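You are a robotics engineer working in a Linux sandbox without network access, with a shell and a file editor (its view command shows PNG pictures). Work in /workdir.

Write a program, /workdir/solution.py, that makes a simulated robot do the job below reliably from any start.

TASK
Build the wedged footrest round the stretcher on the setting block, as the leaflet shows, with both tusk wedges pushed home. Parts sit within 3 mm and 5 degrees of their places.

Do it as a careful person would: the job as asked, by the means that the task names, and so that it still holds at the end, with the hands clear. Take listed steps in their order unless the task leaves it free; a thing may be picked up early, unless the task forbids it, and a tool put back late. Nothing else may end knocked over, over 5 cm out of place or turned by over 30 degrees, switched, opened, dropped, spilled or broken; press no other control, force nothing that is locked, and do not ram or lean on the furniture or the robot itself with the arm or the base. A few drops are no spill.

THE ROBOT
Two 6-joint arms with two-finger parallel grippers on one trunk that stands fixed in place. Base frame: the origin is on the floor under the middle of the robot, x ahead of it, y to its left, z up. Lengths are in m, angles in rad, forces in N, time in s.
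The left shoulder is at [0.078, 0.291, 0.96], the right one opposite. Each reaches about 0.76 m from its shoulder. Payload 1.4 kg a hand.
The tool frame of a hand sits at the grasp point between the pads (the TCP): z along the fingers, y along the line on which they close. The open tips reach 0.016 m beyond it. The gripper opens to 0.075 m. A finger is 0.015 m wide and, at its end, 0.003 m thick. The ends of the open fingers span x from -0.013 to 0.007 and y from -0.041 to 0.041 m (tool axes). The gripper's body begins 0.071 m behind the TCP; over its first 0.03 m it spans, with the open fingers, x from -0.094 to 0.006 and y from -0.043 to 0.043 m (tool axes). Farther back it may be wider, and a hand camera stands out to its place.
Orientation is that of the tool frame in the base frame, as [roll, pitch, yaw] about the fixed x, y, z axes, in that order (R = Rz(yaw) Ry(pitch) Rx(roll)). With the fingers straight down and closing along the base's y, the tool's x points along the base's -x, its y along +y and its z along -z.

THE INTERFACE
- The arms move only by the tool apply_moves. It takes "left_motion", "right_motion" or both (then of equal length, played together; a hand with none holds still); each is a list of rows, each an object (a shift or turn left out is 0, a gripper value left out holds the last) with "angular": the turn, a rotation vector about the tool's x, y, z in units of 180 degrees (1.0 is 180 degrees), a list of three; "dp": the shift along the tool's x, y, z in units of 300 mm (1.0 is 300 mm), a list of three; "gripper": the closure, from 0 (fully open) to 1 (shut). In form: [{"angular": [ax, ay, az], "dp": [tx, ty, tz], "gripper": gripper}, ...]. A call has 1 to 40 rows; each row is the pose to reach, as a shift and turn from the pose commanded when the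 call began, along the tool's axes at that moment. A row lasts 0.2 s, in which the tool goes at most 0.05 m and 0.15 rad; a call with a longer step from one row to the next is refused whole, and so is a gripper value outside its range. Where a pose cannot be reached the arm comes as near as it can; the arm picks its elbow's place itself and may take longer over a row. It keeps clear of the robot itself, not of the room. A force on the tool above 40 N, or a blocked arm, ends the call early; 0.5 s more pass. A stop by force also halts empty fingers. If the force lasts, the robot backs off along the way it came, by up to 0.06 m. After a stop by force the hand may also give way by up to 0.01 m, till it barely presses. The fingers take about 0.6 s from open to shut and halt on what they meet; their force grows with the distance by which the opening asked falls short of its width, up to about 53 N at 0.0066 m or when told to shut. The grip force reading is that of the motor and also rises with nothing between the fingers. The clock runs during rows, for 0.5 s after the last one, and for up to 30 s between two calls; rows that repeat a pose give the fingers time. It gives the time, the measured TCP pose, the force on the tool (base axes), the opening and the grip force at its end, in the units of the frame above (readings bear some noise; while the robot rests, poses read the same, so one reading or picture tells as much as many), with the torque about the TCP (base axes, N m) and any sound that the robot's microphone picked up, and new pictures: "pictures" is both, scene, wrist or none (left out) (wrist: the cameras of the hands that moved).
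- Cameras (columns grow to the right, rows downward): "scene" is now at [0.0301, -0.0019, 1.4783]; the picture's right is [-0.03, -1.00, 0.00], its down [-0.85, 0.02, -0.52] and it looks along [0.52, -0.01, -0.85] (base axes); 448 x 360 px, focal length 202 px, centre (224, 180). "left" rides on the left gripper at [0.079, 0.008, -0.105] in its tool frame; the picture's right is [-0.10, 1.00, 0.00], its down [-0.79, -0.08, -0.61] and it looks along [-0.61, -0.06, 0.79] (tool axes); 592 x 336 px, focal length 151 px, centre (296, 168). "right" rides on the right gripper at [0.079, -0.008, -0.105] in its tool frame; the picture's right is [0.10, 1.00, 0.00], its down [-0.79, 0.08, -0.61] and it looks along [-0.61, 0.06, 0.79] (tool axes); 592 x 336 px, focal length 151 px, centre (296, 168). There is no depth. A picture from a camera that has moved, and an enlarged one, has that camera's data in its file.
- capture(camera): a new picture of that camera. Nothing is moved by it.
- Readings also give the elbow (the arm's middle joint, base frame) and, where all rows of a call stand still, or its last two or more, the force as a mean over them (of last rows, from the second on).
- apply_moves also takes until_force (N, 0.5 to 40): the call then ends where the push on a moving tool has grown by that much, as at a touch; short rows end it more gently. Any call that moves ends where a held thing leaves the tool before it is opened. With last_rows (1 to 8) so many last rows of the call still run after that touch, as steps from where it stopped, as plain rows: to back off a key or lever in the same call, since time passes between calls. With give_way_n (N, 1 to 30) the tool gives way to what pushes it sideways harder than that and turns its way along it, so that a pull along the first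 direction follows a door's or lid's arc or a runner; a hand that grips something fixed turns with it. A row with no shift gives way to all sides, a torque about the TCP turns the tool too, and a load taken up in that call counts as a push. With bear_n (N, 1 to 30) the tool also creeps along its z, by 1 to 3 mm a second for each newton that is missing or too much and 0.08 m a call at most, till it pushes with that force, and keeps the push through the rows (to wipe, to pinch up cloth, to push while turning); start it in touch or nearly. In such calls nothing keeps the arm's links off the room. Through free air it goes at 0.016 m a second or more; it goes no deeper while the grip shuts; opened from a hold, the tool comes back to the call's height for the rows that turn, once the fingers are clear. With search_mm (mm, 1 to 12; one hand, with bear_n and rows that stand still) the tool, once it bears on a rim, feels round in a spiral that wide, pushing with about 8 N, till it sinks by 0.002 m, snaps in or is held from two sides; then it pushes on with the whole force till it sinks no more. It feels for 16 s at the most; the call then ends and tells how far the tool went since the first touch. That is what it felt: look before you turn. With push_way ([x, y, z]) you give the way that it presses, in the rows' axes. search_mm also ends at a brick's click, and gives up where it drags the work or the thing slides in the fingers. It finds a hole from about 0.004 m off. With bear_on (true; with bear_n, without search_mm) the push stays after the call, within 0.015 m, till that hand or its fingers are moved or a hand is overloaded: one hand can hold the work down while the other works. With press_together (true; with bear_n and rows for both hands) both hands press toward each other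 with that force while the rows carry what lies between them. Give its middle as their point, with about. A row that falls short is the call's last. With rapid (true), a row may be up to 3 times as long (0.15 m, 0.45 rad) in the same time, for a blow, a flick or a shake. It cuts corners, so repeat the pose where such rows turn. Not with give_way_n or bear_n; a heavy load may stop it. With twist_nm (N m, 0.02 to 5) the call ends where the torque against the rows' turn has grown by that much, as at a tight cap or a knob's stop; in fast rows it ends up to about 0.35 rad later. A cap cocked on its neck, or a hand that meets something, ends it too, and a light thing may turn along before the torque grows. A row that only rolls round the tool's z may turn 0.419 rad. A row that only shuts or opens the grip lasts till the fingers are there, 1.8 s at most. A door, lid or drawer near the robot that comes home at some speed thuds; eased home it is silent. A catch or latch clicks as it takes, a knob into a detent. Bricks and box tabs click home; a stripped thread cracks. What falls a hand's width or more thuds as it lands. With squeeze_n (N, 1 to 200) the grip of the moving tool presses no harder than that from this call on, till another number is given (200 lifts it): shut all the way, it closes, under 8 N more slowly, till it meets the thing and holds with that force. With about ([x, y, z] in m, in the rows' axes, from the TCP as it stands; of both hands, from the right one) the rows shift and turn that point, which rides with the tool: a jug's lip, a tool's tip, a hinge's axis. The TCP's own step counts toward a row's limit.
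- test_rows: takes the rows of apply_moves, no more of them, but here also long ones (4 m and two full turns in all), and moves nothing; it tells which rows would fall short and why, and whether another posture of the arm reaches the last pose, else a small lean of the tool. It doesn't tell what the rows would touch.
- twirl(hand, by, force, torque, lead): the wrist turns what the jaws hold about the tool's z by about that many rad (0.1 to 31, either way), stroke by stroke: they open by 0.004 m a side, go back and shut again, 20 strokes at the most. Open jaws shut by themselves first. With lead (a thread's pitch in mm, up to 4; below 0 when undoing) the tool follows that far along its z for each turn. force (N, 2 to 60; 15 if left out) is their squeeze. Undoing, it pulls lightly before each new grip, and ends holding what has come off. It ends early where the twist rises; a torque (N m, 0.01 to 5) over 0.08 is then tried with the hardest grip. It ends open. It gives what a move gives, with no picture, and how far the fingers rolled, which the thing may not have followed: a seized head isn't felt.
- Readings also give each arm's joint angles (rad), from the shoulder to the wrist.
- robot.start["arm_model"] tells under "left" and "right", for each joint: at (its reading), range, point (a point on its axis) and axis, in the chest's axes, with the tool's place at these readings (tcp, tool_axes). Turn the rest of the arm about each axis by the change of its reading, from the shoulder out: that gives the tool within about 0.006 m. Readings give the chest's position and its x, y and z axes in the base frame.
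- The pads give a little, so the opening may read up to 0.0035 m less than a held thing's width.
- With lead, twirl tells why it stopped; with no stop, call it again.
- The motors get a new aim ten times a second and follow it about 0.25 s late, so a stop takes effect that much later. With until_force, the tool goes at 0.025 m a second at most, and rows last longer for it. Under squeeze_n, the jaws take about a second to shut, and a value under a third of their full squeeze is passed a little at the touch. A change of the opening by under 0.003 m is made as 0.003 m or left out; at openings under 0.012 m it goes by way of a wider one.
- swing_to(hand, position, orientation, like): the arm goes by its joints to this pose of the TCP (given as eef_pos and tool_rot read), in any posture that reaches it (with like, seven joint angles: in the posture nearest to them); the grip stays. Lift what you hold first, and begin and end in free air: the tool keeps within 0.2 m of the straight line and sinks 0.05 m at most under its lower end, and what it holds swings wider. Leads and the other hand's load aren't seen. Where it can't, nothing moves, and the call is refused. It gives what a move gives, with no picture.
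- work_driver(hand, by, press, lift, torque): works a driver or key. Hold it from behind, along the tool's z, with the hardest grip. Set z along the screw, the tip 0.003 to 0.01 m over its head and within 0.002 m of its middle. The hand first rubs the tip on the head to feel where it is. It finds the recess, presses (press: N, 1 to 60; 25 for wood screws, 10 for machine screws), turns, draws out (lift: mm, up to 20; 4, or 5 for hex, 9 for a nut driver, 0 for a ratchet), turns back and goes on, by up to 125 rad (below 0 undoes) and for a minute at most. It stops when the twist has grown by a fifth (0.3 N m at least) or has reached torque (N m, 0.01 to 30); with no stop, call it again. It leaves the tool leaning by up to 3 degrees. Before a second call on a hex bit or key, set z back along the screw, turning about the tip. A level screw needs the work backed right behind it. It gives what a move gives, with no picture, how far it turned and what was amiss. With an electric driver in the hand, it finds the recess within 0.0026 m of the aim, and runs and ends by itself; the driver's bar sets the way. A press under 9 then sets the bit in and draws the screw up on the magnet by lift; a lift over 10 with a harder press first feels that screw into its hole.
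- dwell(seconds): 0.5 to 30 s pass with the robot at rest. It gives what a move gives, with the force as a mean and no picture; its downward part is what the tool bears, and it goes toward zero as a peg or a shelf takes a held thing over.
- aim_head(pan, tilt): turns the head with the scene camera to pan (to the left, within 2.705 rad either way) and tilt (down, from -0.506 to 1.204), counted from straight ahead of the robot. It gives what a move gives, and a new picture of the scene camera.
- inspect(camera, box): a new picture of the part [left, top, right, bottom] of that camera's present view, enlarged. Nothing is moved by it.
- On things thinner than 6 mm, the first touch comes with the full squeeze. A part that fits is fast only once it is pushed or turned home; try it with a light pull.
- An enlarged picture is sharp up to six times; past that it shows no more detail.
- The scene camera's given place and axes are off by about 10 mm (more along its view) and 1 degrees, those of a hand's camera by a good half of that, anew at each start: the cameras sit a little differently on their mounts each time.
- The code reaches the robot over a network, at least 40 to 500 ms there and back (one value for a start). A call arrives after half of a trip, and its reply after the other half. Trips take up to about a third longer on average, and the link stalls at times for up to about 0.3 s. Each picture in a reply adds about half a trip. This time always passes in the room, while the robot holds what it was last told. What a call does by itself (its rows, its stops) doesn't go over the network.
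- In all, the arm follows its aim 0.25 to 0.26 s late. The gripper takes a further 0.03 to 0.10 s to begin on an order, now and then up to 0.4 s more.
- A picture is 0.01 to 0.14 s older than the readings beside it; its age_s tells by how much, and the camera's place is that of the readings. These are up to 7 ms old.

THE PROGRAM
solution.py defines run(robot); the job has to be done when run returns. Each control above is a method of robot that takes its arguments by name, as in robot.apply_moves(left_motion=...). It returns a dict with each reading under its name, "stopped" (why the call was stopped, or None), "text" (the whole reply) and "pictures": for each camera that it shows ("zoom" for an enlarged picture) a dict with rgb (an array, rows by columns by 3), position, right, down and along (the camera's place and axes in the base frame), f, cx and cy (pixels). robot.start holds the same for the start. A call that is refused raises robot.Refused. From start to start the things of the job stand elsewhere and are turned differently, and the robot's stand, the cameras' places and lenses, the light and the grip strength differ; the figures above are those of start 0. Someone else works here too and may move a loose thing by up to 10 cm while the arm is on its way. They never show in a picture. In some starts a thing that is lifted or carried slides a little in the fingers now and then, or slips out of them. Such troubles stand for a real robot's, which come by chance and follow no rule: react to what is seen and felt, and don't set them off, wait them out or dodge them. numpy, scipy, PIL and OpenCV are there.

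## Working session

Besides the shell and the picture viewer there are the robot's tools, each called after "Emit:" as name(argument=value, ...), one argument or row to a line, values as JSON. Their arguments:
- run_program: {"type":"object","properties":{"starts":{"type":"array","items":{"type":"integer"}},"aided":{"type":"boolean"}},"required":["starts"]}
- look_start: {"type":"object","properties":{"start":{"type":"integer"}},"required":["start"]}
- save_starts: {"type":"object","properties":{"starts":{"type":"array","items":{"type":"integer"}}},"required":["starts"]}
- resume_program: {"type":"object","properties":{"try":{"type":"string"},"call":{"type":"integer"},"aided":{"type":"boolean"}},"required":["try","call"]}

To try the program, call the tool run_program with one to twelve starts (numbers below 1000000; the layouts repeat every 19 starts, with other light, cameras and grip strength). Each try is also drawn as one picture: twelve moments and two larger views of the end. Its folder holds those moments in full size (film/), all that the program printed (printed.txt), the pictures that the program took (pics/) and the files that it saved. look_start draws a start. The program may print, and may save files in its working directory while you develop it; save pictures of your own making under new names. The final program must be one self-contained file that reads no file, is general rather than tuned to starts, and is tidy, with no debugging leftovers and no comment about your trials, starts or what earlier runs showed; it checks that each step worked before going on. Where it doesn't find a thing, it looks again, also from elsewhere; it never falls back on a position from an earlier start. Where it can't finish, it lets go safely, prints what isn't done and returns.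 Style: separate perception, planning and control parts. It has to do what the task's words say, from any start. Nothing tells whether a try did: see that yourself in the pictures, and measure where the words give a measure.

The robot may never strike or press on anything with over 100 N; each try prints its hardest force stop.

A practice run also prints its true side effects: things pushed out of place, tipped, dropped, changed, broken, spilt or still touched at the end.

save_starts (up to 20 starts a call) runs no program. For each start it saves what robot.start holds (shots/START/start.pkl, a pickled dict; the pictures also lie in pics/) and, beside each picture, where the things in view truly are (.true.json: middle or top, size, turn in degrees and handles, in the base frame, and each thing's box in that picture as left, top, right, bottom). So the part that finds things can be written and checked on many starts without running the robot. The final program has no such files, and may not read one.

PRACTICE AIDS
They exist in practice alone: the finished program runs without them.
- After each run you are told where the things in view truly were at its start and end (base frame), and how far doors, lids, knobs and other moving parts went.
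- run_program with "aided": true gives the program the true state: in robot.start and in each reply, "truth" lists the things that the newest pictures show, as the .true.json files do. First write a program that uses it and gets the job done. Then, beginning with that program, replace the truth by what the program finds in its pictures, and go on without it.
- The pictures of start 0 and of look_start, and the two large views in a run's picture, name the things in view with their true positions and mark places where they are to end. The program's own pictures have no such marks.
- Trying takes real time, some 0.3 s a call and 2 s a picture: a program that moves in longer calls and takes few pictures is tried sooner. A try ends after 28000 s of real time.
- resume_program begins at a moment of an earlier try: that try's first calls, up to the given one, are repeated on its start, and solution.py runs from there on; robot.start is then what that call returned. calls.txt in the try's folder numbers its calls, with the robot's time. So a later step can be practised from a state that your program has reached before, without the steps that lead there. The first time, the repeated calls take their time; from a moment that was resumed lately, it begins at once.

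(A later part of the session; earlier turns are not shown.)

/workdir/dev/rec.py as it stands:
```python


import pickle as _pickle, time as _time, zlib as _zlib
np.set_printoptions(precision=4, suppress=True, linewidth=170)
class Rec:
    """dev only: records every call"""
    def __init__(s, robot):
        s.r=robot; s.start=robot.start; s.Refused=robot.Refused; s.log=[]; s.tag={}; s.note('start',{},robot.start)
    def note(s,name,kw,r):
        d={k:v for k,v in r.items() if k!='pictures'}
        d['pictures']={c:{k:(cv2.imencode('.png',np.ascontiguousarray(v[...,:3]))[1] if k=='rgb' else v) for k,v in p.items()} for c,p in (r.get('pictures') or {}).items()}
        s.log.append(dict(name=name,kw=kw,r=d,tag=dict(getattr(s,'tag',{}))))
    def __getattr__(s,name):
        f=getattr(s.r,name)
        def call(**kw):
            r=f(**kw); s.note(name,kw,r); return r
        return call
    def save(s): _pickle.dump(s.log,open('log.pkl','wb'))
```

```bash
cd /workdir; wc -l src/*; cat dev/order.txt; ls dev; cat dev/build.py
```

```text
    98 src/a_math.py
    90 src/b_shape.py
    24 src/c_hand.py
    99 src/c_parts.py
    37 src/c_parts0.py
   316 src/d_fit.py
   171 src/e_survey.py
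    89 src/k_kin.py
   229 src/l_arm.py
   248 src/m_eyes.py
   369 src/p_plan.py
   365 src/r_skill.py
   166 src/s_job.py
  2301 total
a_math b_shape c_parts c_hand d_fit e_survey k_kin l_arm m_eyes p_plan r_skill s_job
aid.py
base0.py
build.py
dbg.py
e1.py
e2.py
e3.py
e4.py
e5.py
e6.py
g.pkl
grid.py
help0.py
inj.py
kin0.py
ld.py
lib.py
order.txt
poses.pkl
rec.py
rect.py
relook.py
shp.py
sm.sh
sub.py
t1.py
t10.py
t11.py
t12.py
t13.py
t14.py
t15.py
t16.py
t17.py
t18.py
t19.py
t2.py
t20.py
t21.py
t22.py
t23.py
t24.py
t25.py
t26.py
t27.py
t28.py
t29.py
t3.py
t30.py
t31.py
t32.py
t33.py
t4.py
t5.py
t6.py
t7.py
t8.py
t9.py
vt.py
x1.py
x2.py
x3.py
x4.py
x5.py
x6.py
import sys,os
src=''.join(open(f'/workdir/src/{f}.py').read() for f in open('/workdir/dev/order.txt').read().split() if os.path.exists(f'/workdir/src/{f}.py'))
if 'final' not in sys.argv:
    src+=open('/workdir/dev/rec.py').read()+f"\nAIDED_SURVEY={'aided' in sys.argv}; SHOW_MOVES={'moves' in sys.argv}\n"+open('/workdir/dev/dbg.py').read()
    for a in sys.argv[1:]:
        if a.endswith('.py'): src+=open(a).read()
open('/workdir/solution.py','w').write(src); compile(src,'s','exec'); print(len(src.splitlines()),'lines')
```

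```bash
cd /workdir; cat src/a_math.py src/b_shape.py src/c_parts.py src/c_hand.py
```

```text
"""Builds the wedged footrest round the stretcher on the setting block.

The file has four parts: geometry, perception (shapes fitted to picture edges), control (the
soft arms) and planning (grasps, ways and the steps of the leaflet).
"""
import contextlib
import functools
import itertools

import cv2
import numpy as np
from scipy.spatial import ConvexHull
from scipy.spatial.transform import Rotation

# ======================================================================================
# Geometry
# ======================================================================================

MM = 1e-3
DEG = np.pi / 180
X, Y, Z = np.eye(3)


def rotation(vector):
    return cv2.Rodrigues(np.asarray(vector, float))[0]


def rotation_vector(matrix):
    skew = np.array([matrix[2, 1] - matrix[1, 2], matrix[0, 2] - matrix[2, 0], matrix[1, 0] - matrix[0, 1]]) / 2
    sine, cosine = np.linalg.norm(skew), (np.trace(matrix) - 1) / 2
    if cosine > -0.9:
        return skew * (np.arctan2(sine, cosine) / sine if sine > 1e-12 else 1.0)
    return cv2.Rodrigues(np.array(matrix))[0].ravel()


def pose(position=(0, 0, 0), turn=np.eye(3)):
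    result = np.eye(4)
    result[:3, :3], result[:3, 3] = turn, position
    return result


def inverse(frame):
    return pose(-frame[:3, :3].T @ frame[:3, 3], frame[:3, :3].T)


def apply(frame, points):
    """The points as seen from outside the frame, or from outside each of an array of frames."""
    if frame.ndim == 2:
        return np.asarray(points, float) @ frame[:3, :3].T + frame[:3, 3]
    return points @ np.swapaxes(frame[..., :3, :3], -1, -2) + frame[..., None, :3, 3]


def shifted(frame, shift):
    return pose(frame[:3, 3] + shift, frame[:3, :3])


def stepped(frame, step):
    """The frame shifted by step[:3] and turned about its own origin by step[3:], in outer axes."""
    return pose(frame[:3, 3] + step[:3], rotation(step[3:]) @ frame[:3, :3])


def difference(frame, start):
    """The step that leads from start to frame."""
    return np.r_[frame[:3, 3] - start[:3, 3], rotation_vector(frame[:3, :3] @ start[:3, :3].T)]


def turned_about(frame, point, vector):
    turn = rotation(vector)
    return pose(point + turn @ (frame[:3, 3] - point), turn @ frame[:3, :3])


def between(start, end, count):
    """Poses on the straight way from start to end, the start left out."""
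    step = difference(end, start)
    return [stepped(start, step * share) for share in np.arange(1, count + 1) / count]


def upright(position, yaw):
    return pose(position, rotation(yaw * Z))


def unit(vector):
    vector = np.asarray(vector, float)
    return vector / np.maximum(np.linalg.norm(vector, axis=-1, keepdims=True), 1e-12)


def squared(matrix):
    """The rotation nearest to a matrix of rounded numbers."""
    left, _, right = np.linalg.svd(matrix)
    return left @ right


def yaw_of(frame):
    return np.arctan2(frame[1, 0], frame[0, 0])


def wrapped(angle, period=2 * np.pi):
    return (angle + period / 2) % period - period / 2


# ======================================================================================
# Perception: the shapes of things
# ======================================================================================

CREASE, OUTLINE_ONLY, RIM = 0, 1, 2


class Shape:
    """Points along a thing's edges with the two faces that meet there, and convex solids that fill it.

    Measures are given in mm and kept in m.
    """

    SPACING = 0.7 * MM

    def __init__(self, grain=8):
        self.samples = np.zeros((0, 13))
        self.solids = []
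        self.skin = np.zeros((0, 3))
        self.grain = grain * MM

    def add_edge(self, start, end, normal, other_normal, kind=CREASE):
        start, end = np.asarray(start, float) * MM, np.asarray(end, float) * MM
        count = max(1, round(np.linalg.norm(end - start) / self.SPACING))
        points = start + np.outer((np.arange(count) + 0.5) / count, end - start)
        common = np.r_[unit(end - start), unit(normal), unit(other_normal), kind]
        self.samples = np.vstack([self.samples, np.hstack([points, np.tile(common, (count, 1))])])

    def add_solid(self, corners):
        corners = np.asarray(corners, float) * MM
        hull = ConvexHull(corners)
        self.solids.append(np.unique(hull.equations.round(7), axis=0))
        points = [corners[hull.vertices]]
        for triangle in corners[hull.simplices]:
            count = int(2 * np.ptp(triangle, axis=0).max() / self.grain) + 1
            shares = np.array([(a, b, count - a - b) for a in range(count + 1) for b in range(count + 1 - a)])
            points.append(shares @ triangle / count)
        points = np.vstack(points)
        spaced = np.unique(np.round(points / self.grain), axis=0, return_index=True)[1]
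        self.skin = np.vstack([self.skin, points[np.union1d(spaced, np.arange(len(hull.vertices)))]])
        self.low, self.high = self.skin.min(axis=0), self.skin.max(axis=0)
        return self

    def add_box(self, xs, ys, zs):
        return self.add_solid(list(itertools.product(xs, ys, zs)))

    def add_plate(self, outline, axes, half, hole=False, faces=(1, -1)):
        """The edges of a counter-clockwise outline in axes[0] and axes[1], drawn out along axes[2]."""
        first, second, across = axes
        points = np.array(outline) @ [first, second]
        ends = np.roll(points, -1, axis=0)
        walls = unit(np.cross(ends - points, np.cross(first, second))) * (-1 if hole else 1)
        for index, (start, end, wall) in enumerate(zip(points, ends, walls)):
            for side in faces:
                lift = side * half * across
                self.add_edge(start + lift, end + lift, side * across, wall, RIM if hole else CREASE)
            before = walls[index - 1]
            if not hole and before @ wall < 0.9 and before @ (end - start) < 0:
                self.add_edge(start - half * across, start + half * across, before, wall)

    def add_convex(self, corners, smooth=0.9):
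        """A convex piece; where its faces meet at a flat angle the edge shows only as an outline."""
        corners = np.asarray(corners, float)
        hull = ConvexHull(corners)
        for face, (triangle, neighbours) in enumerate(zip(hull.simplices, hull.neighbors)):
            for corner, neighbour in enumerate(neighbours):
                normal, other = hull.equations[face, :3], hull.equations[neighbour, :3]
                if neighbour > face and normal @ other < 0.99999:
                    start, end = corners[np.delete(triangle, corner)]
                    self.add_edge(start, end, normal, other, OUTLINE_ONLY if normal @ other > smooth else CREASE)
        return self.add_solid(corners)

    def box_corners(self):
        return np.array(list(itertools.product(*zip(self.low, self.high))))


def circle(centre, radius, count=24):
    angles = np.arange(count) * 2 * np.pi / count
    return np.array(centre) + radius * np.c_[np.cos(angles), np.sin(angles)]


def rectangle(xs, ys):
    return [(min(xs), min(ys)), (max(xs), min(ys)), (max(xs), max(ys)), (min(xs), max(ys))]


def mirrored(half):
    """A whole outline from its right half, given from the bottom upward."""
    return half + [(-u, v) for u, v in reversed(half) if u != 0]


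TABLE = 0.74


class Kind:
    """A sort of part: its shape, the turns after which it looks the same, and how the fingers take it.

    They close along the axis across, on the given width, from a gap to either side, with their pads
    at one of the holds. It goes into its seat from above and must find an opening at each of the heights
    called gates. If the hand has no room down there, it lets go at one of the heights called drops.
    """

    def __init__(self, name, shape, weight, across, width, holds=(), gates=(0,), drops=(0,), turns=2, flips=False, gap=7):
        self.name, self.shape, self.weight, self.across, self.turns = name, shape, weight, across, turns
        self.width, self.holds, self.gates, self.gap = width * MM, np.array(holds) * MM, np.array(gates) * MM, gap * MM
        self.drops, self.opening, self.lies_at = np.array(drops) * MM, self.width + 2 * self.gap, TABLE - shape.low[2]
        self.symmetries = np.array([pose(turn=rotation(2 * np.pi * step / turns * Z) @ rotation(flip * np.pi * X))
                                    for flip in range(1 + flips) for step in range(turns)])


def leg_shape():
    shape = Shape()
    radius = (42.5 ** 2 + 25.6 ** 2) / (2 * 25.6)
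    arch = [(radius * np.sin(angle), -34.3 - radius + radius * np.cos(angle))
            for angle in np.linspace(0, np.arcsin(42.5 / radius), 9)]
    notch = [(59.5, 60), (58.8, 59.2), (58.8, 44), (45.9, 44), (45.9, 59.2), (45.2, 60)]
    shape.add_plate(mirrored(arch + [(68, -60), (68, 60)] + notch), (Y, Z, X), 10)
    shape.add_plate(rectangle((-21.2, 21.2), (-10.6, 9.2)), (Y, Z, X), 10, hole=True)
    for side in (1, -1):
        shape.add_plate(circle((0, side * 35), 5.6), (X, Y, Z), 60, hole=True, faces=(1,))
        for ys, zs in (((43, 68), (-60, 44)), ((59.2, 68), (44, 60)), ((21.5, 44), (-38, 44))):
            shape.add_box((-10, 10), side * np.array(ys), zs)
    return shape.add_box((-10, 10), (-45.5, 45.5), (9.5, 60)).add_box((-10, 10), (-39, 39), (-33, -11.5))


def stretcher_shape():
    shape = Shape()
    tenon = [(90, -28), (90, -20), (141, -20), (142, -19), (142, 19), (141, 20), (90, 20), (90, 28)]
    shape.add_plate(mirrored(tenon), (X, Y, Z), 9)
    for side in (1, -1):
        shape.add_plate(rectangle((side * 108.8, side * 123.5), (-6.8, 6.8)), (X, Y, Z), 9, hole=True, faces=(1,))
    shape.add_box((-90, 90), (-28, 28), (-9, 9)).add_box((-142, 142), (-19.5, 19.5), (-9, 9))
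    return shape


def rail_shape():
    shape = Shape()
    notch = [(88.4, -16), (89.4, -15), (89.4, 0), (110.8, 0), (110.8, -15), (111.8, -16)]
    shape.add_plate(mirrored(notch + [(130, -16), (130, 16)]), (X, Z, Y), 6)
    for xs, zs in (((-130, 130), (0, 16)), ((-88, 88), (-16, 0)), ((112, 130), (-16, 0)), ((-130, -112), (-16, 0))):
        shape.add_box(xs, (-6, 6), zs)
    return shape


def board_shape(length, width, holes=()):
    shape = Shape()
    shape.add_plate(rectangle((-length / 2, length / 2), (-width / 2, width / 2)), (X, Y, Z), 9)
    for hole in holes:
        shape.add_plate(circle((hole, 0), 5.4), (X, Y, Z), 9, hole=True)
    return shape.add_box((-length / 2, length / 2), (-width / 2, width / 2), (-9, 9))


def wedge_shape():
    """Its straight face, which belongs against the leg, looks along -x."""
    return Shape(grain=5).add_convex([(x, y, z) for x, z in ((-8, 32), (8, 32), (-8, -32), (1, -32)) for y in (-6, 6)])


def peg_shape():
    rings = ((3.8, -20), (4.9, -18.9), (4.9, 18.9), (3.8, 20))
    return Shape(grain=5).add_convex([(x, y, z) for radius, z in rings for x, y in circle((0, 0), radius, 16)], 0.6)


STRETCHER = Kind("stretcher", stretcher_shape(), 1.2, Y, 56, [(0, 0, 6)])
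STRETCHER.lies_at += 50 * MM
LEG = Kind("leg", leg_shape(), 1.4, X, 20, [(0, y, 38) for y in (0, -12, 12, -24, 24)])
RAIL = Kind("rail", rail_shape(), 0.45, Y, 12, [(x, 0, 2) for x in (0, -20, 20, -40, 40, -60, 60, -78, 78, -118, 118)], gates=(32, 16))
TREAD = Kind("tread", board_shape(280, 58, (-100, 100)), 1.4, Y, 58, [(x, 0, 3) for x in (0, -20, 20, -40, 40, -60, 60)],
             gates=(18,), flips=True, gap=5)
HOLDER = Kind("peg holder", board_shape(271, 48), 1.3, Y, 48, [(x, 0, 3) for x in (0, -44, 44, -88, 88)])
WEDGE = Kind("wedge", wedge_shape(), 0.06, Y, 12, [(x, 0, z) for z in (24, 28) for x in (0, 2, 4, 6)], gates=(33,),
             drops=(0, 5, 10, 17), turns=1, gap=6)
PEG = Kind("peg", peg_shape(), 0.02, Y, 10, [(0, 0, 14)], gates=(22,), turns=24, flips=True, gap=6)
BLOCK = Shape().add_box((-46, 46), (-36, 36), (-59, -4))

IN_HOLDER = {PEG: [pose((x * MM, 0, 17 * MM)) for x in (-66, -22, 22, 66)],
             WEDGE: [upright((x * MM, 0, 28 * MM), yaw) @ pose(2.8 * MM * X) for yaw in (0, np.pi) for x in (-111.5, 111.5)]}


def place_of(kind, end=0, side=0):
    """Where a part belongs, in the stretcher's axes: at which end, and to which side."""
    along, across, up = {LEG: (100, 0, 1), WEDGE: (118, 0, 6.5), RAIL: (0, 52.5, 45),
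                         PEG: (100, 35, 59), TREAD: (0, 35, 70)}[kind]
    return upright(np.array([end * along, side * across, up]) * MM, np.pi if end < 0 else 0)


SIGNS = (1, -1)
SEATS = [*((LEG, end, 0) for end in SIGNS), *((WEDGE, end, 0) for end in SIGNS), *((RAIL, 0, side) for side in SIGNS),
         *((PEG, end, side) for side in SIGNS for end in SIGNS), *((TREAD, 0, side) for side in SIGNS)]


def finger_shape(side):
    """A finger in the tool's axes, its pad at y = 0; its outline serves to find how the camera sits."""
    shape, flip = Shape(grain=6), np.array([1, side, 1])
    shape.add_edge(flip * (6.8, 2.0, 11), flip * (7.45, 5.6, -11), X, X)
    shape.add_edge(flip * (8.1, 6.2, -16), flip * (8.5, 18.65, -46), X, X)
    shape.add_edge(flip * (-8.0, -0.15, 14), flip * (-38, 1.05, -20), -side * Y, -side * Y)
    shape.add_edge(flip * (5.8, 0, 15.2), flip * (-4.5, 0, 15.7), -side * Y, -side * Y)
    waist = [(7.4, 1, -14), (7.4, 5.8, -14), (-35, 1, -14), (-35, 5.8, -14)]
    shape.add_solid(flip * np.array([(6, 0.2, 16), (-5.5, 0.2, 16), (6, 2, 16), (-5.5, 2, 16), *waist]))
    shape.grain = 10 * MM
    shape.add_solid(flip * np.array([*waist, (8.5, 3, -54), (8.5, 22, -54), (-84, 3, -54), (-84, 22, -54)]))
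    return shape.add_box((-94, 9), (0, side * 25), (-54, -71))


FINGERS = {side: finger_shape(side) for side in (1, -1)}
PALM = Shape(grain=14).add_box((-94, 8), (-48, 48), (-101, -60)).add_box((-74, -14), (-30, 30), (-101, -200))
CAMERA = Shape(grain=12).add_box((-14, 14), (-14, 14), (-24, 3))
UPPER_ARM = Shape(grain=30).add_box((-42, 42), (-42, 42), (-20, 300))
FOREARM = Shape(grain=25).add_box((-45, 45), (-35, 35), (0, 280))
WRIST = Shape(grain=20).add_box((-50, 50), (-38, 38), (-30, 108))
TRUNK = Shape(grain=100).add_box((-100, 70), (-240, 240), (700, 1550))
TRUNK.add_solid([(x, y, z) for x, z in ((-100, 700), (172, 700), (172, 859), (154, 877), (-100, 877)) for y in (-450, 450)])
```

```bash
cd /workdir; cat src/d_fit.py
```

```text
# ======================================================================================
# Perception: fitting shapes to the edges in pictures
# ======================================================================================

class Frame:
    """A pose that may ride on another frame and may carry a shape."""

    def __init__(self, local, shape=None, parent=None, name=""):
        self.local, self.shape, self.parent, self.name = np.array(local, float), shape, parent, name

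    @property
    def world(self):
        return self.local if self.parent is None else self.parent.world @ self.local

    def attach(self, parent):
        """Ride on another frame from now on, staying where it is."""
        world = self.world
        self.parent, self.local = parent, world if parent is None else inverse(parent.world) @ world

    @contextlib.contextmanager
    def imagined(self, local, parent):
        kept, self.local, self.parent = (self.local, self.parent), local, parent
        yield
        self.local, self.parent = kept

    def rides_on(self, other):
        return self is other or (self.parent is not None and self.parent.rides_on(other))


class Part(Frame):
    def __init__(self, kind, local, parent=None):
        super().__init__(local, kind.shape, parent, kind.name)
        self.kind = kind


def spread(shift, turn, axes=np.eye(3), about=(0, 0, 0)):
    """A frame's uncertainty, as columns of steps: mm along and degrees about the given axes."""
    shifts, turns = axes * np.broadcast_to(shift, 3) * MM, axes * np.broadcast_to(turn, 3) * DEG
    columns = np.block([[shifts, np.cross(about, turns.T).T], [np.zeros((3, 3)), turns]])
    return columns[:, np.abs(columns).sum(axis=0) > 0]


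def hidden_by(thing, eye, points, margin=-0.4 * MM):
    """Which of the points the thing's solids hide from the eye."""
    back = inverse(thing.world)
    eye, points = apply(back, eye), apply(back, points)
    hidden = np.zeros(len(points), bool)
    low, high = np.minimum(points.min(axis=0), eye), np.maximum(points.max(axis=0), eye)
    if np.any((low > thing.shape.high + 2 * MM) | (high < thing.shape.low - 2 * MM)):
        return hidden
    for planes in thing.shape.solids:
        at_eye = planes[:, :3] @ eye + planes[:, 3] - margin
        slope = points @ planes[:, :3].T + planes[:, 3] - margin - at_eye
        crossing = -at_eye / np.where(np.abs(slope) < 1e-12, 1e-12, slope)
        enters = np.where(slope < 0, crossing, 0).max(axis=1)
        leaves = np.where(slope >= 0, crossing, 1).min(axis=1)
        hidden |= np.maximum(enters, 0) < np.minimum(leaves, 1)
    return hidden


def gaps(points, things, far=40 * MM):
    """About how far each point is from the nearest of the things, up to far."""
    flat = points.reshape(-1, 3)
    result = np.full(len(flat), far)
    low, high = flat.min(axis=0) - far, flat.max(axis=0) + far
    for thing in things:
        world = thing.world
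        corners = apply(world, thing.shape.box_corners())
        if np.any((corners.min(axis=0) > high) | (corners.max(axis=0) < low)):
            continue
        local = apply(inverse(world), flat)
        near = np.flatnonzero(np.all((local > thing.shape.low - far) & (local < thing.shape.high + far), axis=1))
        for planes in thing.shape.solids if len(near) else ():
            result[near] = np.minimum(result[near], (local[near] @ planes[:, :3].T + planes[:, 3]).max(axis=1))
    return result.reshape(points.shape[:-1])


def camera_pose(picture):
    return pose(picture["position"], squared(np.array([picture["right"], picture["down"], picture["along"]]).T))


class View:
    """A picture with the frame of the camera that took it."""

    BINS, FINEST = 8, 0.25 * MM

    def __init__(self, picture, camera, screens=()):
        self.rgb = np.ascontiguousarray(picture["rgb"][..., :3], np.uint8)
        self.focal, self.centre = picture["f"], np.array([picture["cx"], picture["cy"]]) - 0.5
        self.camera, self.screens = camera, list(screens)
        self.size = np.array(self.rgb.shape[1::-1])
        self.tone = cv2.GaussianBlur(np.log(self.rgb.astype(np.float32) + 25), (0, 0), 0.7)
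        self.edge_maps = {}

    def project(self, points):
        seen = apply(inverse(self.camera.world), points)
        depth = seen[..., 2]
        return self.centre + self.focal * seen[..., :2] / np.maximum(depth, 1e-3)[..., None], depth

    def coarseness(self, depth):
        """How many pixels count as one: close by, they are finer than the shapes are known."""
        return np.maximum(1, self.focal * self.FINEST / np.maximum(depth, 0.01))

    def contains(self, pixels, depth, border=3):
        return (depth > 0.02) & np.all((pixels > border) & (pixels < self.size - 1 - border), axis=-1)

    def sample(self, image, pixels):
        pixels = np.asarray(pixels, np.float32)
        return cv2.remap(image, pixels[..., 0], pixels[..., 1], cv2.INTER_LINEAR, borderMode=cv2.BORDER_REPLICATE)

    def edge_map(self, reach):
        """For each direction, how near each pixel lies to a sharp edge that runs that way."""
        if reach not in self.edge_maps:
            along_u, along_v = (cv2.Sobel(self.tone, -1, *order, scale=1 / 8) for order in ((1, 0), (0, 1)))
            uu, vv, uv = (along_u ** 2).sum(2), (along_v ** 2).sum(2), (along_u * along_v).sum(2)
            strength = np.sqrt(uu + vv)
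            strength = strength ** 2 / (strength ** 2 + 0.06 ** 2)
            norm = np.hypot(uu - vv, 2 * uv) + 1e-9
            maps = []
            for angle in np.arange(self.BINS) * 2 * np.pi / self.BINS:
                match = (np.cos(angle) * (uu - vv) + np.sin(angle) * 2 * uv) / norm
                sharp = (strength * np.maximum(match, 0) ** 4).astype(np.float32)
                wide = cv2.dilate(sharp, np.ones((2 * (reach // 2) + 1,) * 2, np.uint8))
                maps.append(cv2.GaussianBlur(wide, (0, 0), max(0.6, reach / 2)))
            self.edge_maps[reach] = np.uint8(255 * np.array(maps))
        return self.edge_maps[reach]

    def edges_of(self, thing, others, pitch):
        """The thing's edge points that show here, about pitch pixels apart, as rows of Shape.samples."""
        world, eye = thing.world, self.camera.world[:3, 3]
        samples = thing.shape.samples
        sight = unit(apply(inverse(world), eye) - samples[:, :3])
        facing = np.c_[(sight * samples[:, 6:9]).sum(1), (sight * samples[:, 9:12]).sum(1)]
        shown = np.where(samples[:, 12] == OUTLINE_ONLY, facing.prod(axis=1) < 0, facing.max(axis=1) > 0.06)
        shown &= (samples[:, 12] != RIM) | (facing[:, 0] > 0.15)
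        samples = samples[shown]
        points = apply(world, samples[:, :3])
        pixels, depth = self.project(points)
        ahead, _ = self.project(points + samples[:, 3:6] @ world[:3, :3].T * Shape.SPACING)
        length = np.linalg.norm(ahead - pixels, axis=1) * self.contains(pixels, depth)
        length *= np.where(samples[:, 12] == RIM, 2, 1) / self.coarseness(depth)
        count = np.floor(np.cumsum(length) / pitch)
        chosen = np.diff(count, prepend=0) > 0
        samples, points = samples[chosen], points[chosen]
        for other in [*others, *self.screens]:
            if len(points) and other.shape is not None:
                margin = 1.0 * MM if other in self.screens and other is not thing else -0.4 * MM
                clear = ~hidden_by(other, eye, points, margin)
                samples, points = samples[clear], points[clear]
        return samples


class Edges:
    """Some edge points of one thing in one view, and the picture's edges found near them."""

    def __init__(self, view, thing, samples):
        self.view, self.thing, self.samples = view, thing, samples
        self.locate()

    def locate(self):
        world = self.thing.world
        self.points = apply(world, self.samples[:, :3])
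        self.pixels, self.depth = self.view.project(self.points)
        camera = self.view.camera.world[:3, :3]
        ratio = (self.pixels - self.view.centre) / self.view.focal
        scale = self.view.focal / np.maximum(self.depth, 0.01)
        self.gain = (camera.T[None, :2] - ratio[:, :, None] * camera[:, 2]) * scale[:, None, None]
        along = unit(np.einsum("nij,nj->ni", self.gain, self.samples[:, 3:6] @ world[:3, :3].T))
        self.across = np.c_[-along[:, 1], along[:, 0]]

    def jacobian(self, unknowns):
        """How the pixels move with each unknown."""
        blocks = []
        for frame, columns in unknowns.items():
            sign = int(self.thing.rides_on(frame)) - int(self.view.camera.rides_on(frame))
            if not sign:
                blocks.append(np.zeros((len(self.points), 2, columns.shape[1])))
                continue
            axes = np.eye(3) if frame.parent is None else frame.parent.world[:3, :3]
            lever = np.cross((self.points - frame.world[:3, 3])[:, None], self.gain)
            blocks.append(sign * (self.gain @ axes @ columns[:3] + lever @ axes @ columns[3:]))
        return np.concatenate(blocks, axis=2)

    def scores(self, unknowns, steps, reach, thinning):
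        """How near the points come to edges of their own direction, after each of the steps."""
        gain = self.jacobian(unknowns)[::thinning].astype(np.float32)
        pixels = self.pixels[::thinning, :, None] + gain @ steps.T.astype(np.float32) + 0.5
        u, v = (np.clip(pixels[:, axis], 0, self.view.size[axis] - 1).astype(int) for axis in (0, 1))
        angle = np.arctan2(self.across[::thinning, 1], self.across[::thinning, 0])
        bins = np.round(angle / np.pi * View.BINS).astype(int) % View.BINS
        return self.view.edge_map(reach)[bins[:, None], v, u] / np.float32(255)

    def search(self, reach, count=3):
        """Find the strongest steps in tone across each edge point, within reach pixels."""
        offsets, coarse = np.arange(-reach - 2, reach + 3), self.view.coarseness(self.depth)[:, None]
        line = self.pixels[:, None] + offsets[:, None] * (coarse * self.across)[:, None]
        along = (coarse * np.c_[self.across[:, 1], -self.across[:, 0]])[:, None]
        tone = sum(self.view.sample(self.view.tone, line + side * along) for side in (-1.5, 0, 1.5)) / 3
        slope = (tone[:, 2:] - tone[:, :-2]) / 2
        strength = np.linalg.norm(slope, axis=2)
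        inward = np.einsum("nij,nj->ni", self.gain, self.samples[:, 9:12] @ self.thing.world[:3, :3].T)
        darker = slope.sum(axis=2) * np.sign((inward * self.across).sum(axis=1))[:, None] < 0
        strength *= np.where((self.samples[:, 12:] == RIM) & ~darker, 0.3, 1)
        before, middle, after = strength[:, :-2], strength[:, 1:-1], strength[:, 2:]
        peaks = np.where((middle >= before) & (middle > after), middle, 0)
        best = np.argsort(-peaks, axis=1)[:, :count]
        pick = lambda table: np.take_along_axis(table, best, axis=1)
        fine = 0.5 * (pick(after) - pick(before)) / np.maximum(2 * pick(middle) - pick(before) - pick(after), 1e-6)
        self.normal = self.across / coarse
        self.found = best - reach + np.clip(fine, -0.5, 0.5) + (self.pixels * self.normal).sum(axis=1)[:, None]
        self.trust = pick(peaks) ** 2 / (pick(peaks) ** 2 + 0.04 ** 2)

    def misses(self, width):
        """For each point: how far off the matching edge lies, and the weight of that match."""
        offsets = self.found - (self.pixels * self.normal).sum(axis=1)[:, None]
        weights = self.trust * np.exp(-0.5 * (offsets / width) ** 2)
        total = weights.sum(axis=1)
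        return (weights * offsets).sum(axis=1) / (total + 1e-9), total / (total + 0.25)


class Fit:
    """Moves the unknown frames, each within its spread, until the things' edges lie on the pictures' edges."""

    PIXEL_NOISE = 1.5
    REACHES = (32, 24, 16, 12, 9, 6, 4, 3, 2)

    def __init__(self, views, things, unknowns, others=(), pitch=6):
        self.views, self.things, self.unknowns, self.pitch = views, list(things), unknowns, pitch
        self.others = self.things + [other for other in others if other not in self.things]
        self.starts = {frame: frame.local.copy() for frame in unknowns}
        self.state = np.zeros(sum(columns.shape[1] for columns in unknowns.values()))
        self.covariance = np.eye(len(self.state))
        self.edges = []

    def part_of(self, frame):
        first = 0
        for other, columns in self.unknowns.items():
            if other is frame:
                return slice(first, first + columns.shape[1])
            first += columns.shape[1]

    def set(self, state):
        self.state = state
        for frame, columns in self.unknowns.items():
            frame.local = stepped(self.starts[frame], columns @ state[self.part_of(frame)])

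    def undo(self):
        self.set(np.zeros_like(self.state))

    def gather(self, pitch, things):
        pairs = ((view, thing, view.edges_of(thing, self.others, pitch)) for view in self.views for thing in things)
        self.edges = [Edges(*pair) for pair in pairs if len(pair[2])]
        return bool(self.edges)

    def explore(self, frames, count=1500):
        """A wide search for these frames: draw many poses, keep those that meet most edges, and narrow down."""
        random, indices = np.random.default_rng(0), np.arange(len(self.state))
        active = np.concatenate([indices[self.part_of(frame)] for frame in frames])
        unknowns = {frame: self.unknowns[frame] for frame in frames}
        things = [thing for thing in self.things if any(thing.rides_on(frame) != view.camera.rides_on(frame)
                                                        for frame in frames for view in self.views)]
        if not self.gather(self.pitch * 1.5, things):
            return self
        wander = np.median(np.concatenate([np.linalg.norm(edges.jacobian(unknowns), axis=(1, 2))
                                           for edges in self.edges]))
        scatter = 1.2 * np.eye(len(active))
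        for reach in (reach for reach in self.REACHES if reach < 1.3 * wander):
            thinning = max(1, sum(len(edges.samples) for edges in self.edges) // 350)
            steps = random.standard_normal((count, len(active))) @ scatter.T
            steps[0] = 0
            scores = np.vstack([edges.scores(unknowns, steps, reach, thinning) for edges in self.edges])
            score = scores.mean(axis=0) - 0.004 * ((self.state[active] + steps) ** 2).sum(axis=1)
            best = steps[np.argsort(-score)[:count // 50]]
            scatter = np.linalg.cholesky(1.5 * np.atleast_2d(np.cov(best.T)) + 0.02 * scatter @ scatter.T)
            self.set(self.state + np.eye(len(indices))[:, active] @ best[:3].mean(axis=0))
            if not self.gather(self.pitch * 1.5, things):
                break
        return self

    def refine(self, reaches=(8, 4, 3)):
        for reach in reaches:
            if not self.gather(self.pitch, self.things):
                break
            for edges in self.edges:
                edges.search(reach)
            for width in np.geomspace(reach / 2, max(0.9, reach / 5), 4):
                normal, pull = np.eye(len(self.state)), -self.state
                for edges in self.edges:
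                    gain = np.einsum("ni,nik->nk", edges.normal, edges.jacobian(self.unknowns))
                    offsets, weights = edges.misses(width)
                    weighted = gain.T * weights / max(self.PIXEL_NOISE, width) ** 2
                    normal, pull = normal + weighted @ gain, pull + weighted @ offsets
                self.covariance = np.linalg.inv(normal)
                self.set(self.state + self.covariance @ pull)
                for edges in self.edges:
                    edges.locate()
        return self

    def support(self, thing=None):
        """The share of edge points that lie on a picture's edge, and how many points there are.

        The few edges across a long thing count for more than the many along it.
        """
        chosen = [edges for edges in self.edges if thing in (None, edges.thing)]
        if not chosen:
            return 0.0, 0
        met = np.concatenate([edges.misses(1.2)[1] for edges in chosen]) > 0.45
        ways = np.concatenate([np.abs(edges.samples[:, 3:6]).argmax(axis=1) for edges in chosen])
        return float(np.average(met, weights=np.bincount(ways)[ways] ** -0.6)), len(met)

    def doubt(self, frame):
        """The standard deviations of the frame's shift (m) and turn (rad) that are left."""
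        columns, part = self.unknowns[frame], self.part_of(frame)
        return np.sqrt(np.diag(columns @ self.covariance[part, part] @ columns.T))
```

```bash
cd /workdir; cat src/e_survey.py src/k_kin.py
```

```text
# ======================================================================================
# Perception: a map of the table
# ======================================================================================

NOWHERE = pose(-100 * Z)
BENCH_HALF_WIDTH = 0.58


class TableMap:
    """The table as from straight above, put together from a whole view and enlarged tiles of it."""

    CELL = 3 * MM
    XS, YS = np.arange(0.09, 0.9, CELL), np.arange(-0.8, 0.75, CELL)

    def __init__(self, whole, tiles):
        self.whole, self.tiles = whole, tiles
        self.layers, self.gains, self.bare = {}, [1.0], None
        for tile in tiles:
            (first, _), (second, inside) = (self.project(view, TABLE) for view in (whole, tile))
            self.gains.append(np.median(first[inside] / second[inside], axis=0) if inside.any() else 1.0)
        self.table_colour, self.plain = self.find_table()
        self.top = cv2.fillConvexPoly(np.zeros_like(self.plain), cv2.convexHull(cv2.findNonZero(self.plain)), 1) > 0

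    def points(self, height):
        return np.stack(np.broadcast_arrays(self.XS[:, None], self.YS, height), axis=-1)

    def cells(self, points):
        """Column and row in the map."""
        return (np.asarray(points)[..., 1::-1] - (self.YS[0], self.XS[0])) / self.CELL

    def project(self, view, height):
        pixels, depth = view.project(self.points(height))
        return view.sample(view.rgb, pixels).astype(np.float32) + 5, view.contains(pixels, depth, 0)

    def colours(self, height):
        if height not in self.layers:
            self.layers[height] = np.zeros((len(self.XS), len(self.YS), 3), np.float32)
            for view, gain in zip([self.whole, *self.tiles], self.gains):
                colours, inside = self.project(view, height)
                self.layers[height][inside] = (colours * gain)[inside]
            for screen in self.whole.screens:
                hidden = hidden_by(screen, self.whole.camera.world[:3, 3], self.points(height).reshape(-1, 3), 2 * MM)
                self.layers[height][hidden.reshape(inside.shape)] = 0
        return self.layers[height]

    def find_table(self):
        """The table's colour, which changes smoothly with the light, and the cells in which it shows."""
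        tone = np.log(cv2.GaussianBlur(self.colours(TABLE), (0, 0), 1) + 1)
        x, y, _ = np.moveaxis(self.points(TABLE), -1, 0)
        terms = np.stack([x ** 0, x, y], axis=-1)
        middle = (np.abs(x - 0.5) < 0.17) & (np.abs(y) < 0.45) & (tone.min(axis=2) > 1)
        plain = middle & (tone.sum(axis=2) < np.percentile(tone.sum(axis=2)[middle], 60))
        for _ in range(3):
            smooth = terms @ np.linalg.lstsq(terms[plain][::7], tone[plain][::7], rcond=None)[0]
            off = tone - smooth
            alike = (np.abs(off.mean(axis=2) + 0.05) < 0.25) & (np.abs(off[..., 0] - off[..., 2]) < 0.12)
            alike = cv2.morphologyEx(alike.astype(np.uint8), cv2.MORPH_OPEN, np.ones((5, 5)))
            labels = cv2.connectedComponents(alike, connectivity=4)[1]
            plain = np.isin(labels, labels[middle & (labels > 0)])
        return np.exp(smooth), plain.astype(np.uint8)

    def wood(self, height):
        """From 0 to 1: how much each cell looks like wood, which is paler than the table or, in shade, yellower."""
        off = np.log((self.colours(height) + 1) / self.table_colour)
        return np.clip(np.maximum((off.mean(axis=2) - 0.17) / 0.15, (off @ (0.5, 0.5, -1) - 0.07) / 0.1), 0, 1)

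    def covered(self, things, height):
        """The cells in which these things show."""
        mask, eye = np.zeros((len(self.XS), len(self.YS)), np.uint8), self.whole.camera.world[:3, 3]
        for thing in things:
            sights = apply(thing.world, thing.shape.skin) - eye
            points = eye + sights * ((height - eye[2]) / np.minimum(sights[:, 2:], -0.05))
            cv2.fillConvexPoly(mask, cv2.convexHull(np.round(self.cells(points)).astype(np.int32)), 1)
        return mask > 0

    def mark_bare(self, parts):
        """For each cell, how far it is from where the table isn't seen to be bare. The parts don't count."""
        free = self.plain | cv2.dilate(self.covered(parts, TABLE).astype(np.uint8), np.ones((11, 11)))
        free = cv2.morphologyEx(free, cv2.MORPH_CLOSE, np.ones((5, 5))) * self.top
        self.bare = cv2.distanceTransform(np.pad(free[1:-1, 1:-1], 1), cv2.DIST_L2, 3) * self.CELL

    def evidence(self, heights, known):
        """For each cell, whether unknown wood fills it between the heights: 1 if so, 0 if not, a half if that doesn't show."""
        return np.min([np.where(self.covered(known, height) | ~self.colours(height).any(axis=2), 0.5, self.wood(height))
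                       for height in heights], axis=0)

    def find_leaflets(self):
        """The leaflets, as wedges that rise backward from the near edges of the large white patches."""
        ratio = self.colours(TABLE) / self.table_colour
        white = ((ratio[..., 2] > 1.45) & (ratio[..., 2] > 1.17 * ratio[..., 0])).astype(np.uint8)
        white = cv2.morphologyEx(white, cv2.MORPH_OPEN, np.ones((2, 2)))
        white = cv2.morphologyEx(white * (self.XS[:, None] > 0.4), cv2.MORPH_CLOSE, np.ones((7, 7)))
        found = []
        for outline in cv2.findContours(white, cv2.RETR_EXTERNAL, cv2.CHAIN_APPROX_SIMPLE)[0]:
            if cv2.contourArea(outline) * self.CELL ** 2 > 0.015:
                hull = cv2.approxPolyDP(cv2.convexHull(outline), 3, True)[:, 0, ::-1] * self.CELL + (self.XS[0], self.YS[0])
                edges = [(start, end) for start, end in zip(hull, np.roll(hull, 1, axis=0)) if abs(unit(end - start)[1]) > 0.7]
                start, end = max(edges, key=lambda edge: abs(edge[1][1] - edge[0][1]) - (edge[0][0] + edge[1][0]))
                half = np.linalg.norm(end - start) / 2 / MM + 20
                profile = ((0, 0), (95, 275), (200, 275), (200, 0))
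                shape = Shape(grain=100).add_solid([(x, y, z) for x, z in profile for y in (-half, half)])
                yaw = wrapped(np.arctan2(*(end - start)[::-1]) - np.pi / 2, np.pi)
                found.append(Frame(upright((*(start + end) / 2, TABLE), yaw), shape, name="leaflet"))
        return found


def likely_places(maps, kind, rest, known, count, strict):
    """The likeliest poses for a part that lies as in the rest pose: wood inside its outline and none round it.

    In a strict search only what shows of the top counts, which brings out half hidden parts.
    """
    table, corners = maps[0], apply(rest, kind.shape.box_corners())
    half, (low, high) = corners[:, :2].max(axis=0), (corners[:, 2].min(), corners[:, 2].max())
    layers = [each.evidence([high] if strict else [low + 0.3 * (high - low), high], known) for each in maps]
    wood = np.where(np.min(layers, axis=0) < 0.5, np.min(layers, axis=0), np.max(layers, axis=0))
    taken = gaps(table.points((low + high) / 2), known, 5 * MM) < -2 * MM
    wood = np.where(table.top, wood, 0.3).astype(np.float32)
    around, within = np.maximum(wood - 0.5 * strict, 0), np.where(taken, -1, wood - 0.5 * strict)
    span = np.arange(-int(np.hypot(*half) / table.CELL) - 5, int(np.hypot(*half) / table.CELL) + 6) * table.CELL
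    best, best_yaw = np.full(wood.shape, -1.0), np.zeros(wood.shape)
    for yaw in np.linspace(0, np.pi, int(np.pi * half.max() / (4 * MM)), endpoint=False):
        local = np.stack(np.broadcast_arrays(span[:, None], span), axis=-1) @ rotation(yaw * Z)[:2, :2]
        beyond = np.abs(local) - half
        inside, band = beyond.max(axis=2) < 0, np.abs(beyond.max(axis=2) - 7 * MM) < 4 * MM
        ends = band & (beyond[..., np.argmin(half)] < 3 * MM)
        score = (cv2.filter2D(within, -1, np.float32(inside / inside.sum()))
                 - cv2.filter2D(around, -1, np.float32(0.75 * band / band.sum() + 0.25 * ends / ends.sum())))
        best, best_yaw = np.maximum(best, score), np.where(score > best, yaw, best_yaw)
    for stretcher in (thing for thing in known if thing.name == STRETCHER.name):
        best[:, np.abs(table.YS - stretcher.world[1, 3]) > BENCH_HALF_WIDTH] = -1
    found = []
    while len(found) < count and best.max() > (0.03 if strict else 0.2):
        row, column = np.unravel_index(np.argmax(best), best.shape)
        found.append(upright((table.XS[row], table.YS[column], 0), best_yaw[row, column]) @ rest)
        reach = (int(0.25 * half.max() / table.CELL), 5)
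        cv2.ellipse(best, (int(column), int(row)), reach[::1 if half[0] > half[1] else -1],
                    90 - best_yaw[row, column] / DEG, 0, 360, -1, -1)
    return found


def find_parts(maps, missing, everything):
    """Look on the maps for the missing parts, the clearest first: each find helps to tell the rest apart.

    What rides on a part is looked for along with it. Those that are not found are left NOWHERE.
    """
    missing, table = list(missing), maps[-1]
    rounds = ((6, False, 1, 0.9), (10, True, 1.5, 0.88), (16, False, 2, 0.85), (20, True, 2, 0.82), (36, False, 2, 0.8))
    for count, strict, width, least in rounds:
        known = [thing for thing in everything if not any(thing.rides_on(part) for part in missing)]
        trials = []
        for part in {part.kind: part for part in missing}.values():
            group = [thing for thing in everything if thing.rides_on(part)]
            shifts, turns = (5 * width ** 1.5, 5 * width, 3), (0.5, 0.5, width * 0.35 / np.ptp(part.shape.skin))
            for place in likely_places(maps, part.kind, pose(part.kind.lies_at * Z), known, count, strict):
                for half_turns in range(1 + (len(group) > 1)):
                    part.local = turned_about(place, place[:3, 3], half_turns * np.pi * Z)
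                    fit = Fit(table.tiles, group, {part: spread(shifts, turns, place[:3, :3])}, known)
                    share, points = fit.explore([part], 600).refine((5, 3)).support()
                    trials.append((share * min(1, points / 60), part.kind, part.local))
        for share, kind, place in sorted(trials, key=lambda trial: -trial[0]):
            part = next((part for part in missing if part.kind is kind), None)
            filling = apply(place, np.vstack([kind.shape.skin, kind.shape.skin / 2]))
            if part and share > least and gaps(filling, known).min() > -4 * MM:
                sight = place[:3, 3] - table.whole.camera.world[:3, 3]
                part.local = upright(place[:3, 3] + sight * (kind.lies_at - place[2, 3]) / sight[2], yaw_of(place))
                missing.remove(part)
                known += [thing for thing in everything if thing.rides_on(part)]
    for part in missing:
        part.local = NOWHERE


# ======================================================================================
# Control: the arms' kinematics
# ======================================================================================

def axis_turns(axis, angles):
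    """Turns about the x, y or z axis (0, 1, 2), as 4 by 4 poses, for an array of angles."""
    angles = np.asarray(angles, float)
    first, second = (axis + 1) % 3, (axis + 2) % 3
    result = np.tile(np.eye(4), angles.shape + (1, 1))
    result[..., first, first] = result[..., second, second] = np.cos(angles)
    result[..., second, first], result[..., first, second] = np.sin(angles), -np.sin(angles)
    return result


class Chain:
    """One arm: it swings about the vertical, bends three times in that plane, then leans and rolls the hand."""

    AXES = (2, 1, 1, 1, 0, 2)
    READINGS = [0, 1, 3, 4, 5, 6]

    def __init__(self, start, side):
        model = start["arm_model"][side]
        points, axes = (np.array(model[key])[self.READINGS] for key in ("point", "axis"))
        tool = pose(model["tcp"], squared(np.array(model["tool_axes"]).T))
        wrist = points[5] + axes[5] * ((points[4] - points[5]) @ axes[5])
        foot = np.r_[points[0, :2], points[1, 2]]
        chest = pose(start["chest position"], squared(np.array(start["chest axes"]).T))
        self.base = chest @ pose(foot)
        lengths = np.linalg.norm(np.diff([foot, *points[1:4], wrist], axis=0), axis=1)
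        self.links = [pose(lengths[0] * X), *(pose(length * Z) for length in lengths[1:]), np.eye(4),
                      pose(-apply(inverse(tool), wrist))]
        self.lengths = lengths
        self.ranges = np.tile([-np.inf, np.inf], (6, 1))
        self.start_tool = chest @ tool
        angles, _ = self.solve(self.start_tool)
        own_axes = self.joint_axes(angles)[1] @ chest[:3, :3]
        self.signs = np.sign((own_axes * axes).sum(axis=1))
        self.zeros = angles - self.signs * np.array(model["at"])[self.READINGS]
        self.ranges = np.sort(self.zeros[:, None] + self.signs[:, None] * np.array(model["range"])[self.READINGS])

    def frames(self, angles):
        """The frames at the six joints and of the tool, for one set of angles or an array of them."""
        angles, frame, result = np.asarray(angles, float), self.base, []
        for joint, (axis, link) in enumerate(zip(self.AXES, self.links)):
            result.append(frame @ axis_turns(axis, angles[..., joint]))
            frame = result[-1] @ link
        return np.stack(result + [frame], axis=-3)

    def tool(self, angles):
        return self.frames(angles)[..., 6, :, :]

    def joint_axes(self, angles):
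        frames = self.frames(angles)
        axes = np.stack([frames[..., joint, :3, axis] for joint, axis in enumerate(self.AXES)], axis=-2)
        return frames[..., :6, :3, 3], axes, frames[..., 6, :, :]

    def jacobian(self, angles):
        points, axes, tool = self.joint_axes(angles)
        return np.vstack([np.cross(axes, tool[:3, 3] - points).T, axes.T])

    def room(self, angles):
        """How far (rad) the angles are from the nearest limit or from a straight elbow."""
        limits = np.minimum(angles - self.ranges[:, 0], self.ranges[:, 1] - angles).min(axis=-1)
        return np.minimum(limits, angles[..., 2] / 2)

    def solve(self, tools):
        """The angles for these tool poses, and their room; below 0 is out of reach."""
        hand = inverse(self.base) @ tools @ inverse(self.links[5])
        wrist, along = hand[..., :3, 3], hand[..., :3, 2]
        offset, upper, fore, last = self.lengths
        swing = np.arctan2(wrist[..., 1], wrist[..., 0])
        outward = along[..., 0] * np.cos(swing) + along[..., 1] * np.sin(swing)
        sideways = along[..., 1] * np.cos(swing) - along[..., 0] * np.sin(swing)
        pitch = np.arctan2(outward, along[..., 2]) % (2 * np.pi)
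        out = np.hypot(wrist[..., 0], wrist[..., 1]) - offset - last * np.sin(pitch)
        up = wrist[..., 2] - last * np.cos(pitch)
        cosine = (out ** 2 + up ** 2 - upper ** 2 - fore ** 2) / (2 * upper * fore)
        elbow = np.arccos(np.clip(cosine, -1, 0.997))
        shoulder = np.arctan2(out, up) - np.arctan2(fore * np.sin(elbow), upper + fore * np.cos(elbow))
        lean = -np.arcsin(np.clip(sideways, -1, 1))
        rest = np.swapaxes(axis_turns(2, swing) @ axis_turns(1, pitch) @ axis_turns(0, lean), -1, -2) @ hand
        roll = np.arctan2(rest[..., 1, 0], rest[..., 0, 0])
        angles = np.stack([swing, shoulder, elbow, pitch - shoulder - elbow, lean, roll], axis=-1)
        return angles, np.where(cosine > 1, 1 - cosine, self.room(angles))

    def from_reading(self, reading):
        return self.zeros + self.signs * np.array(reading)[self.READINGS]
```

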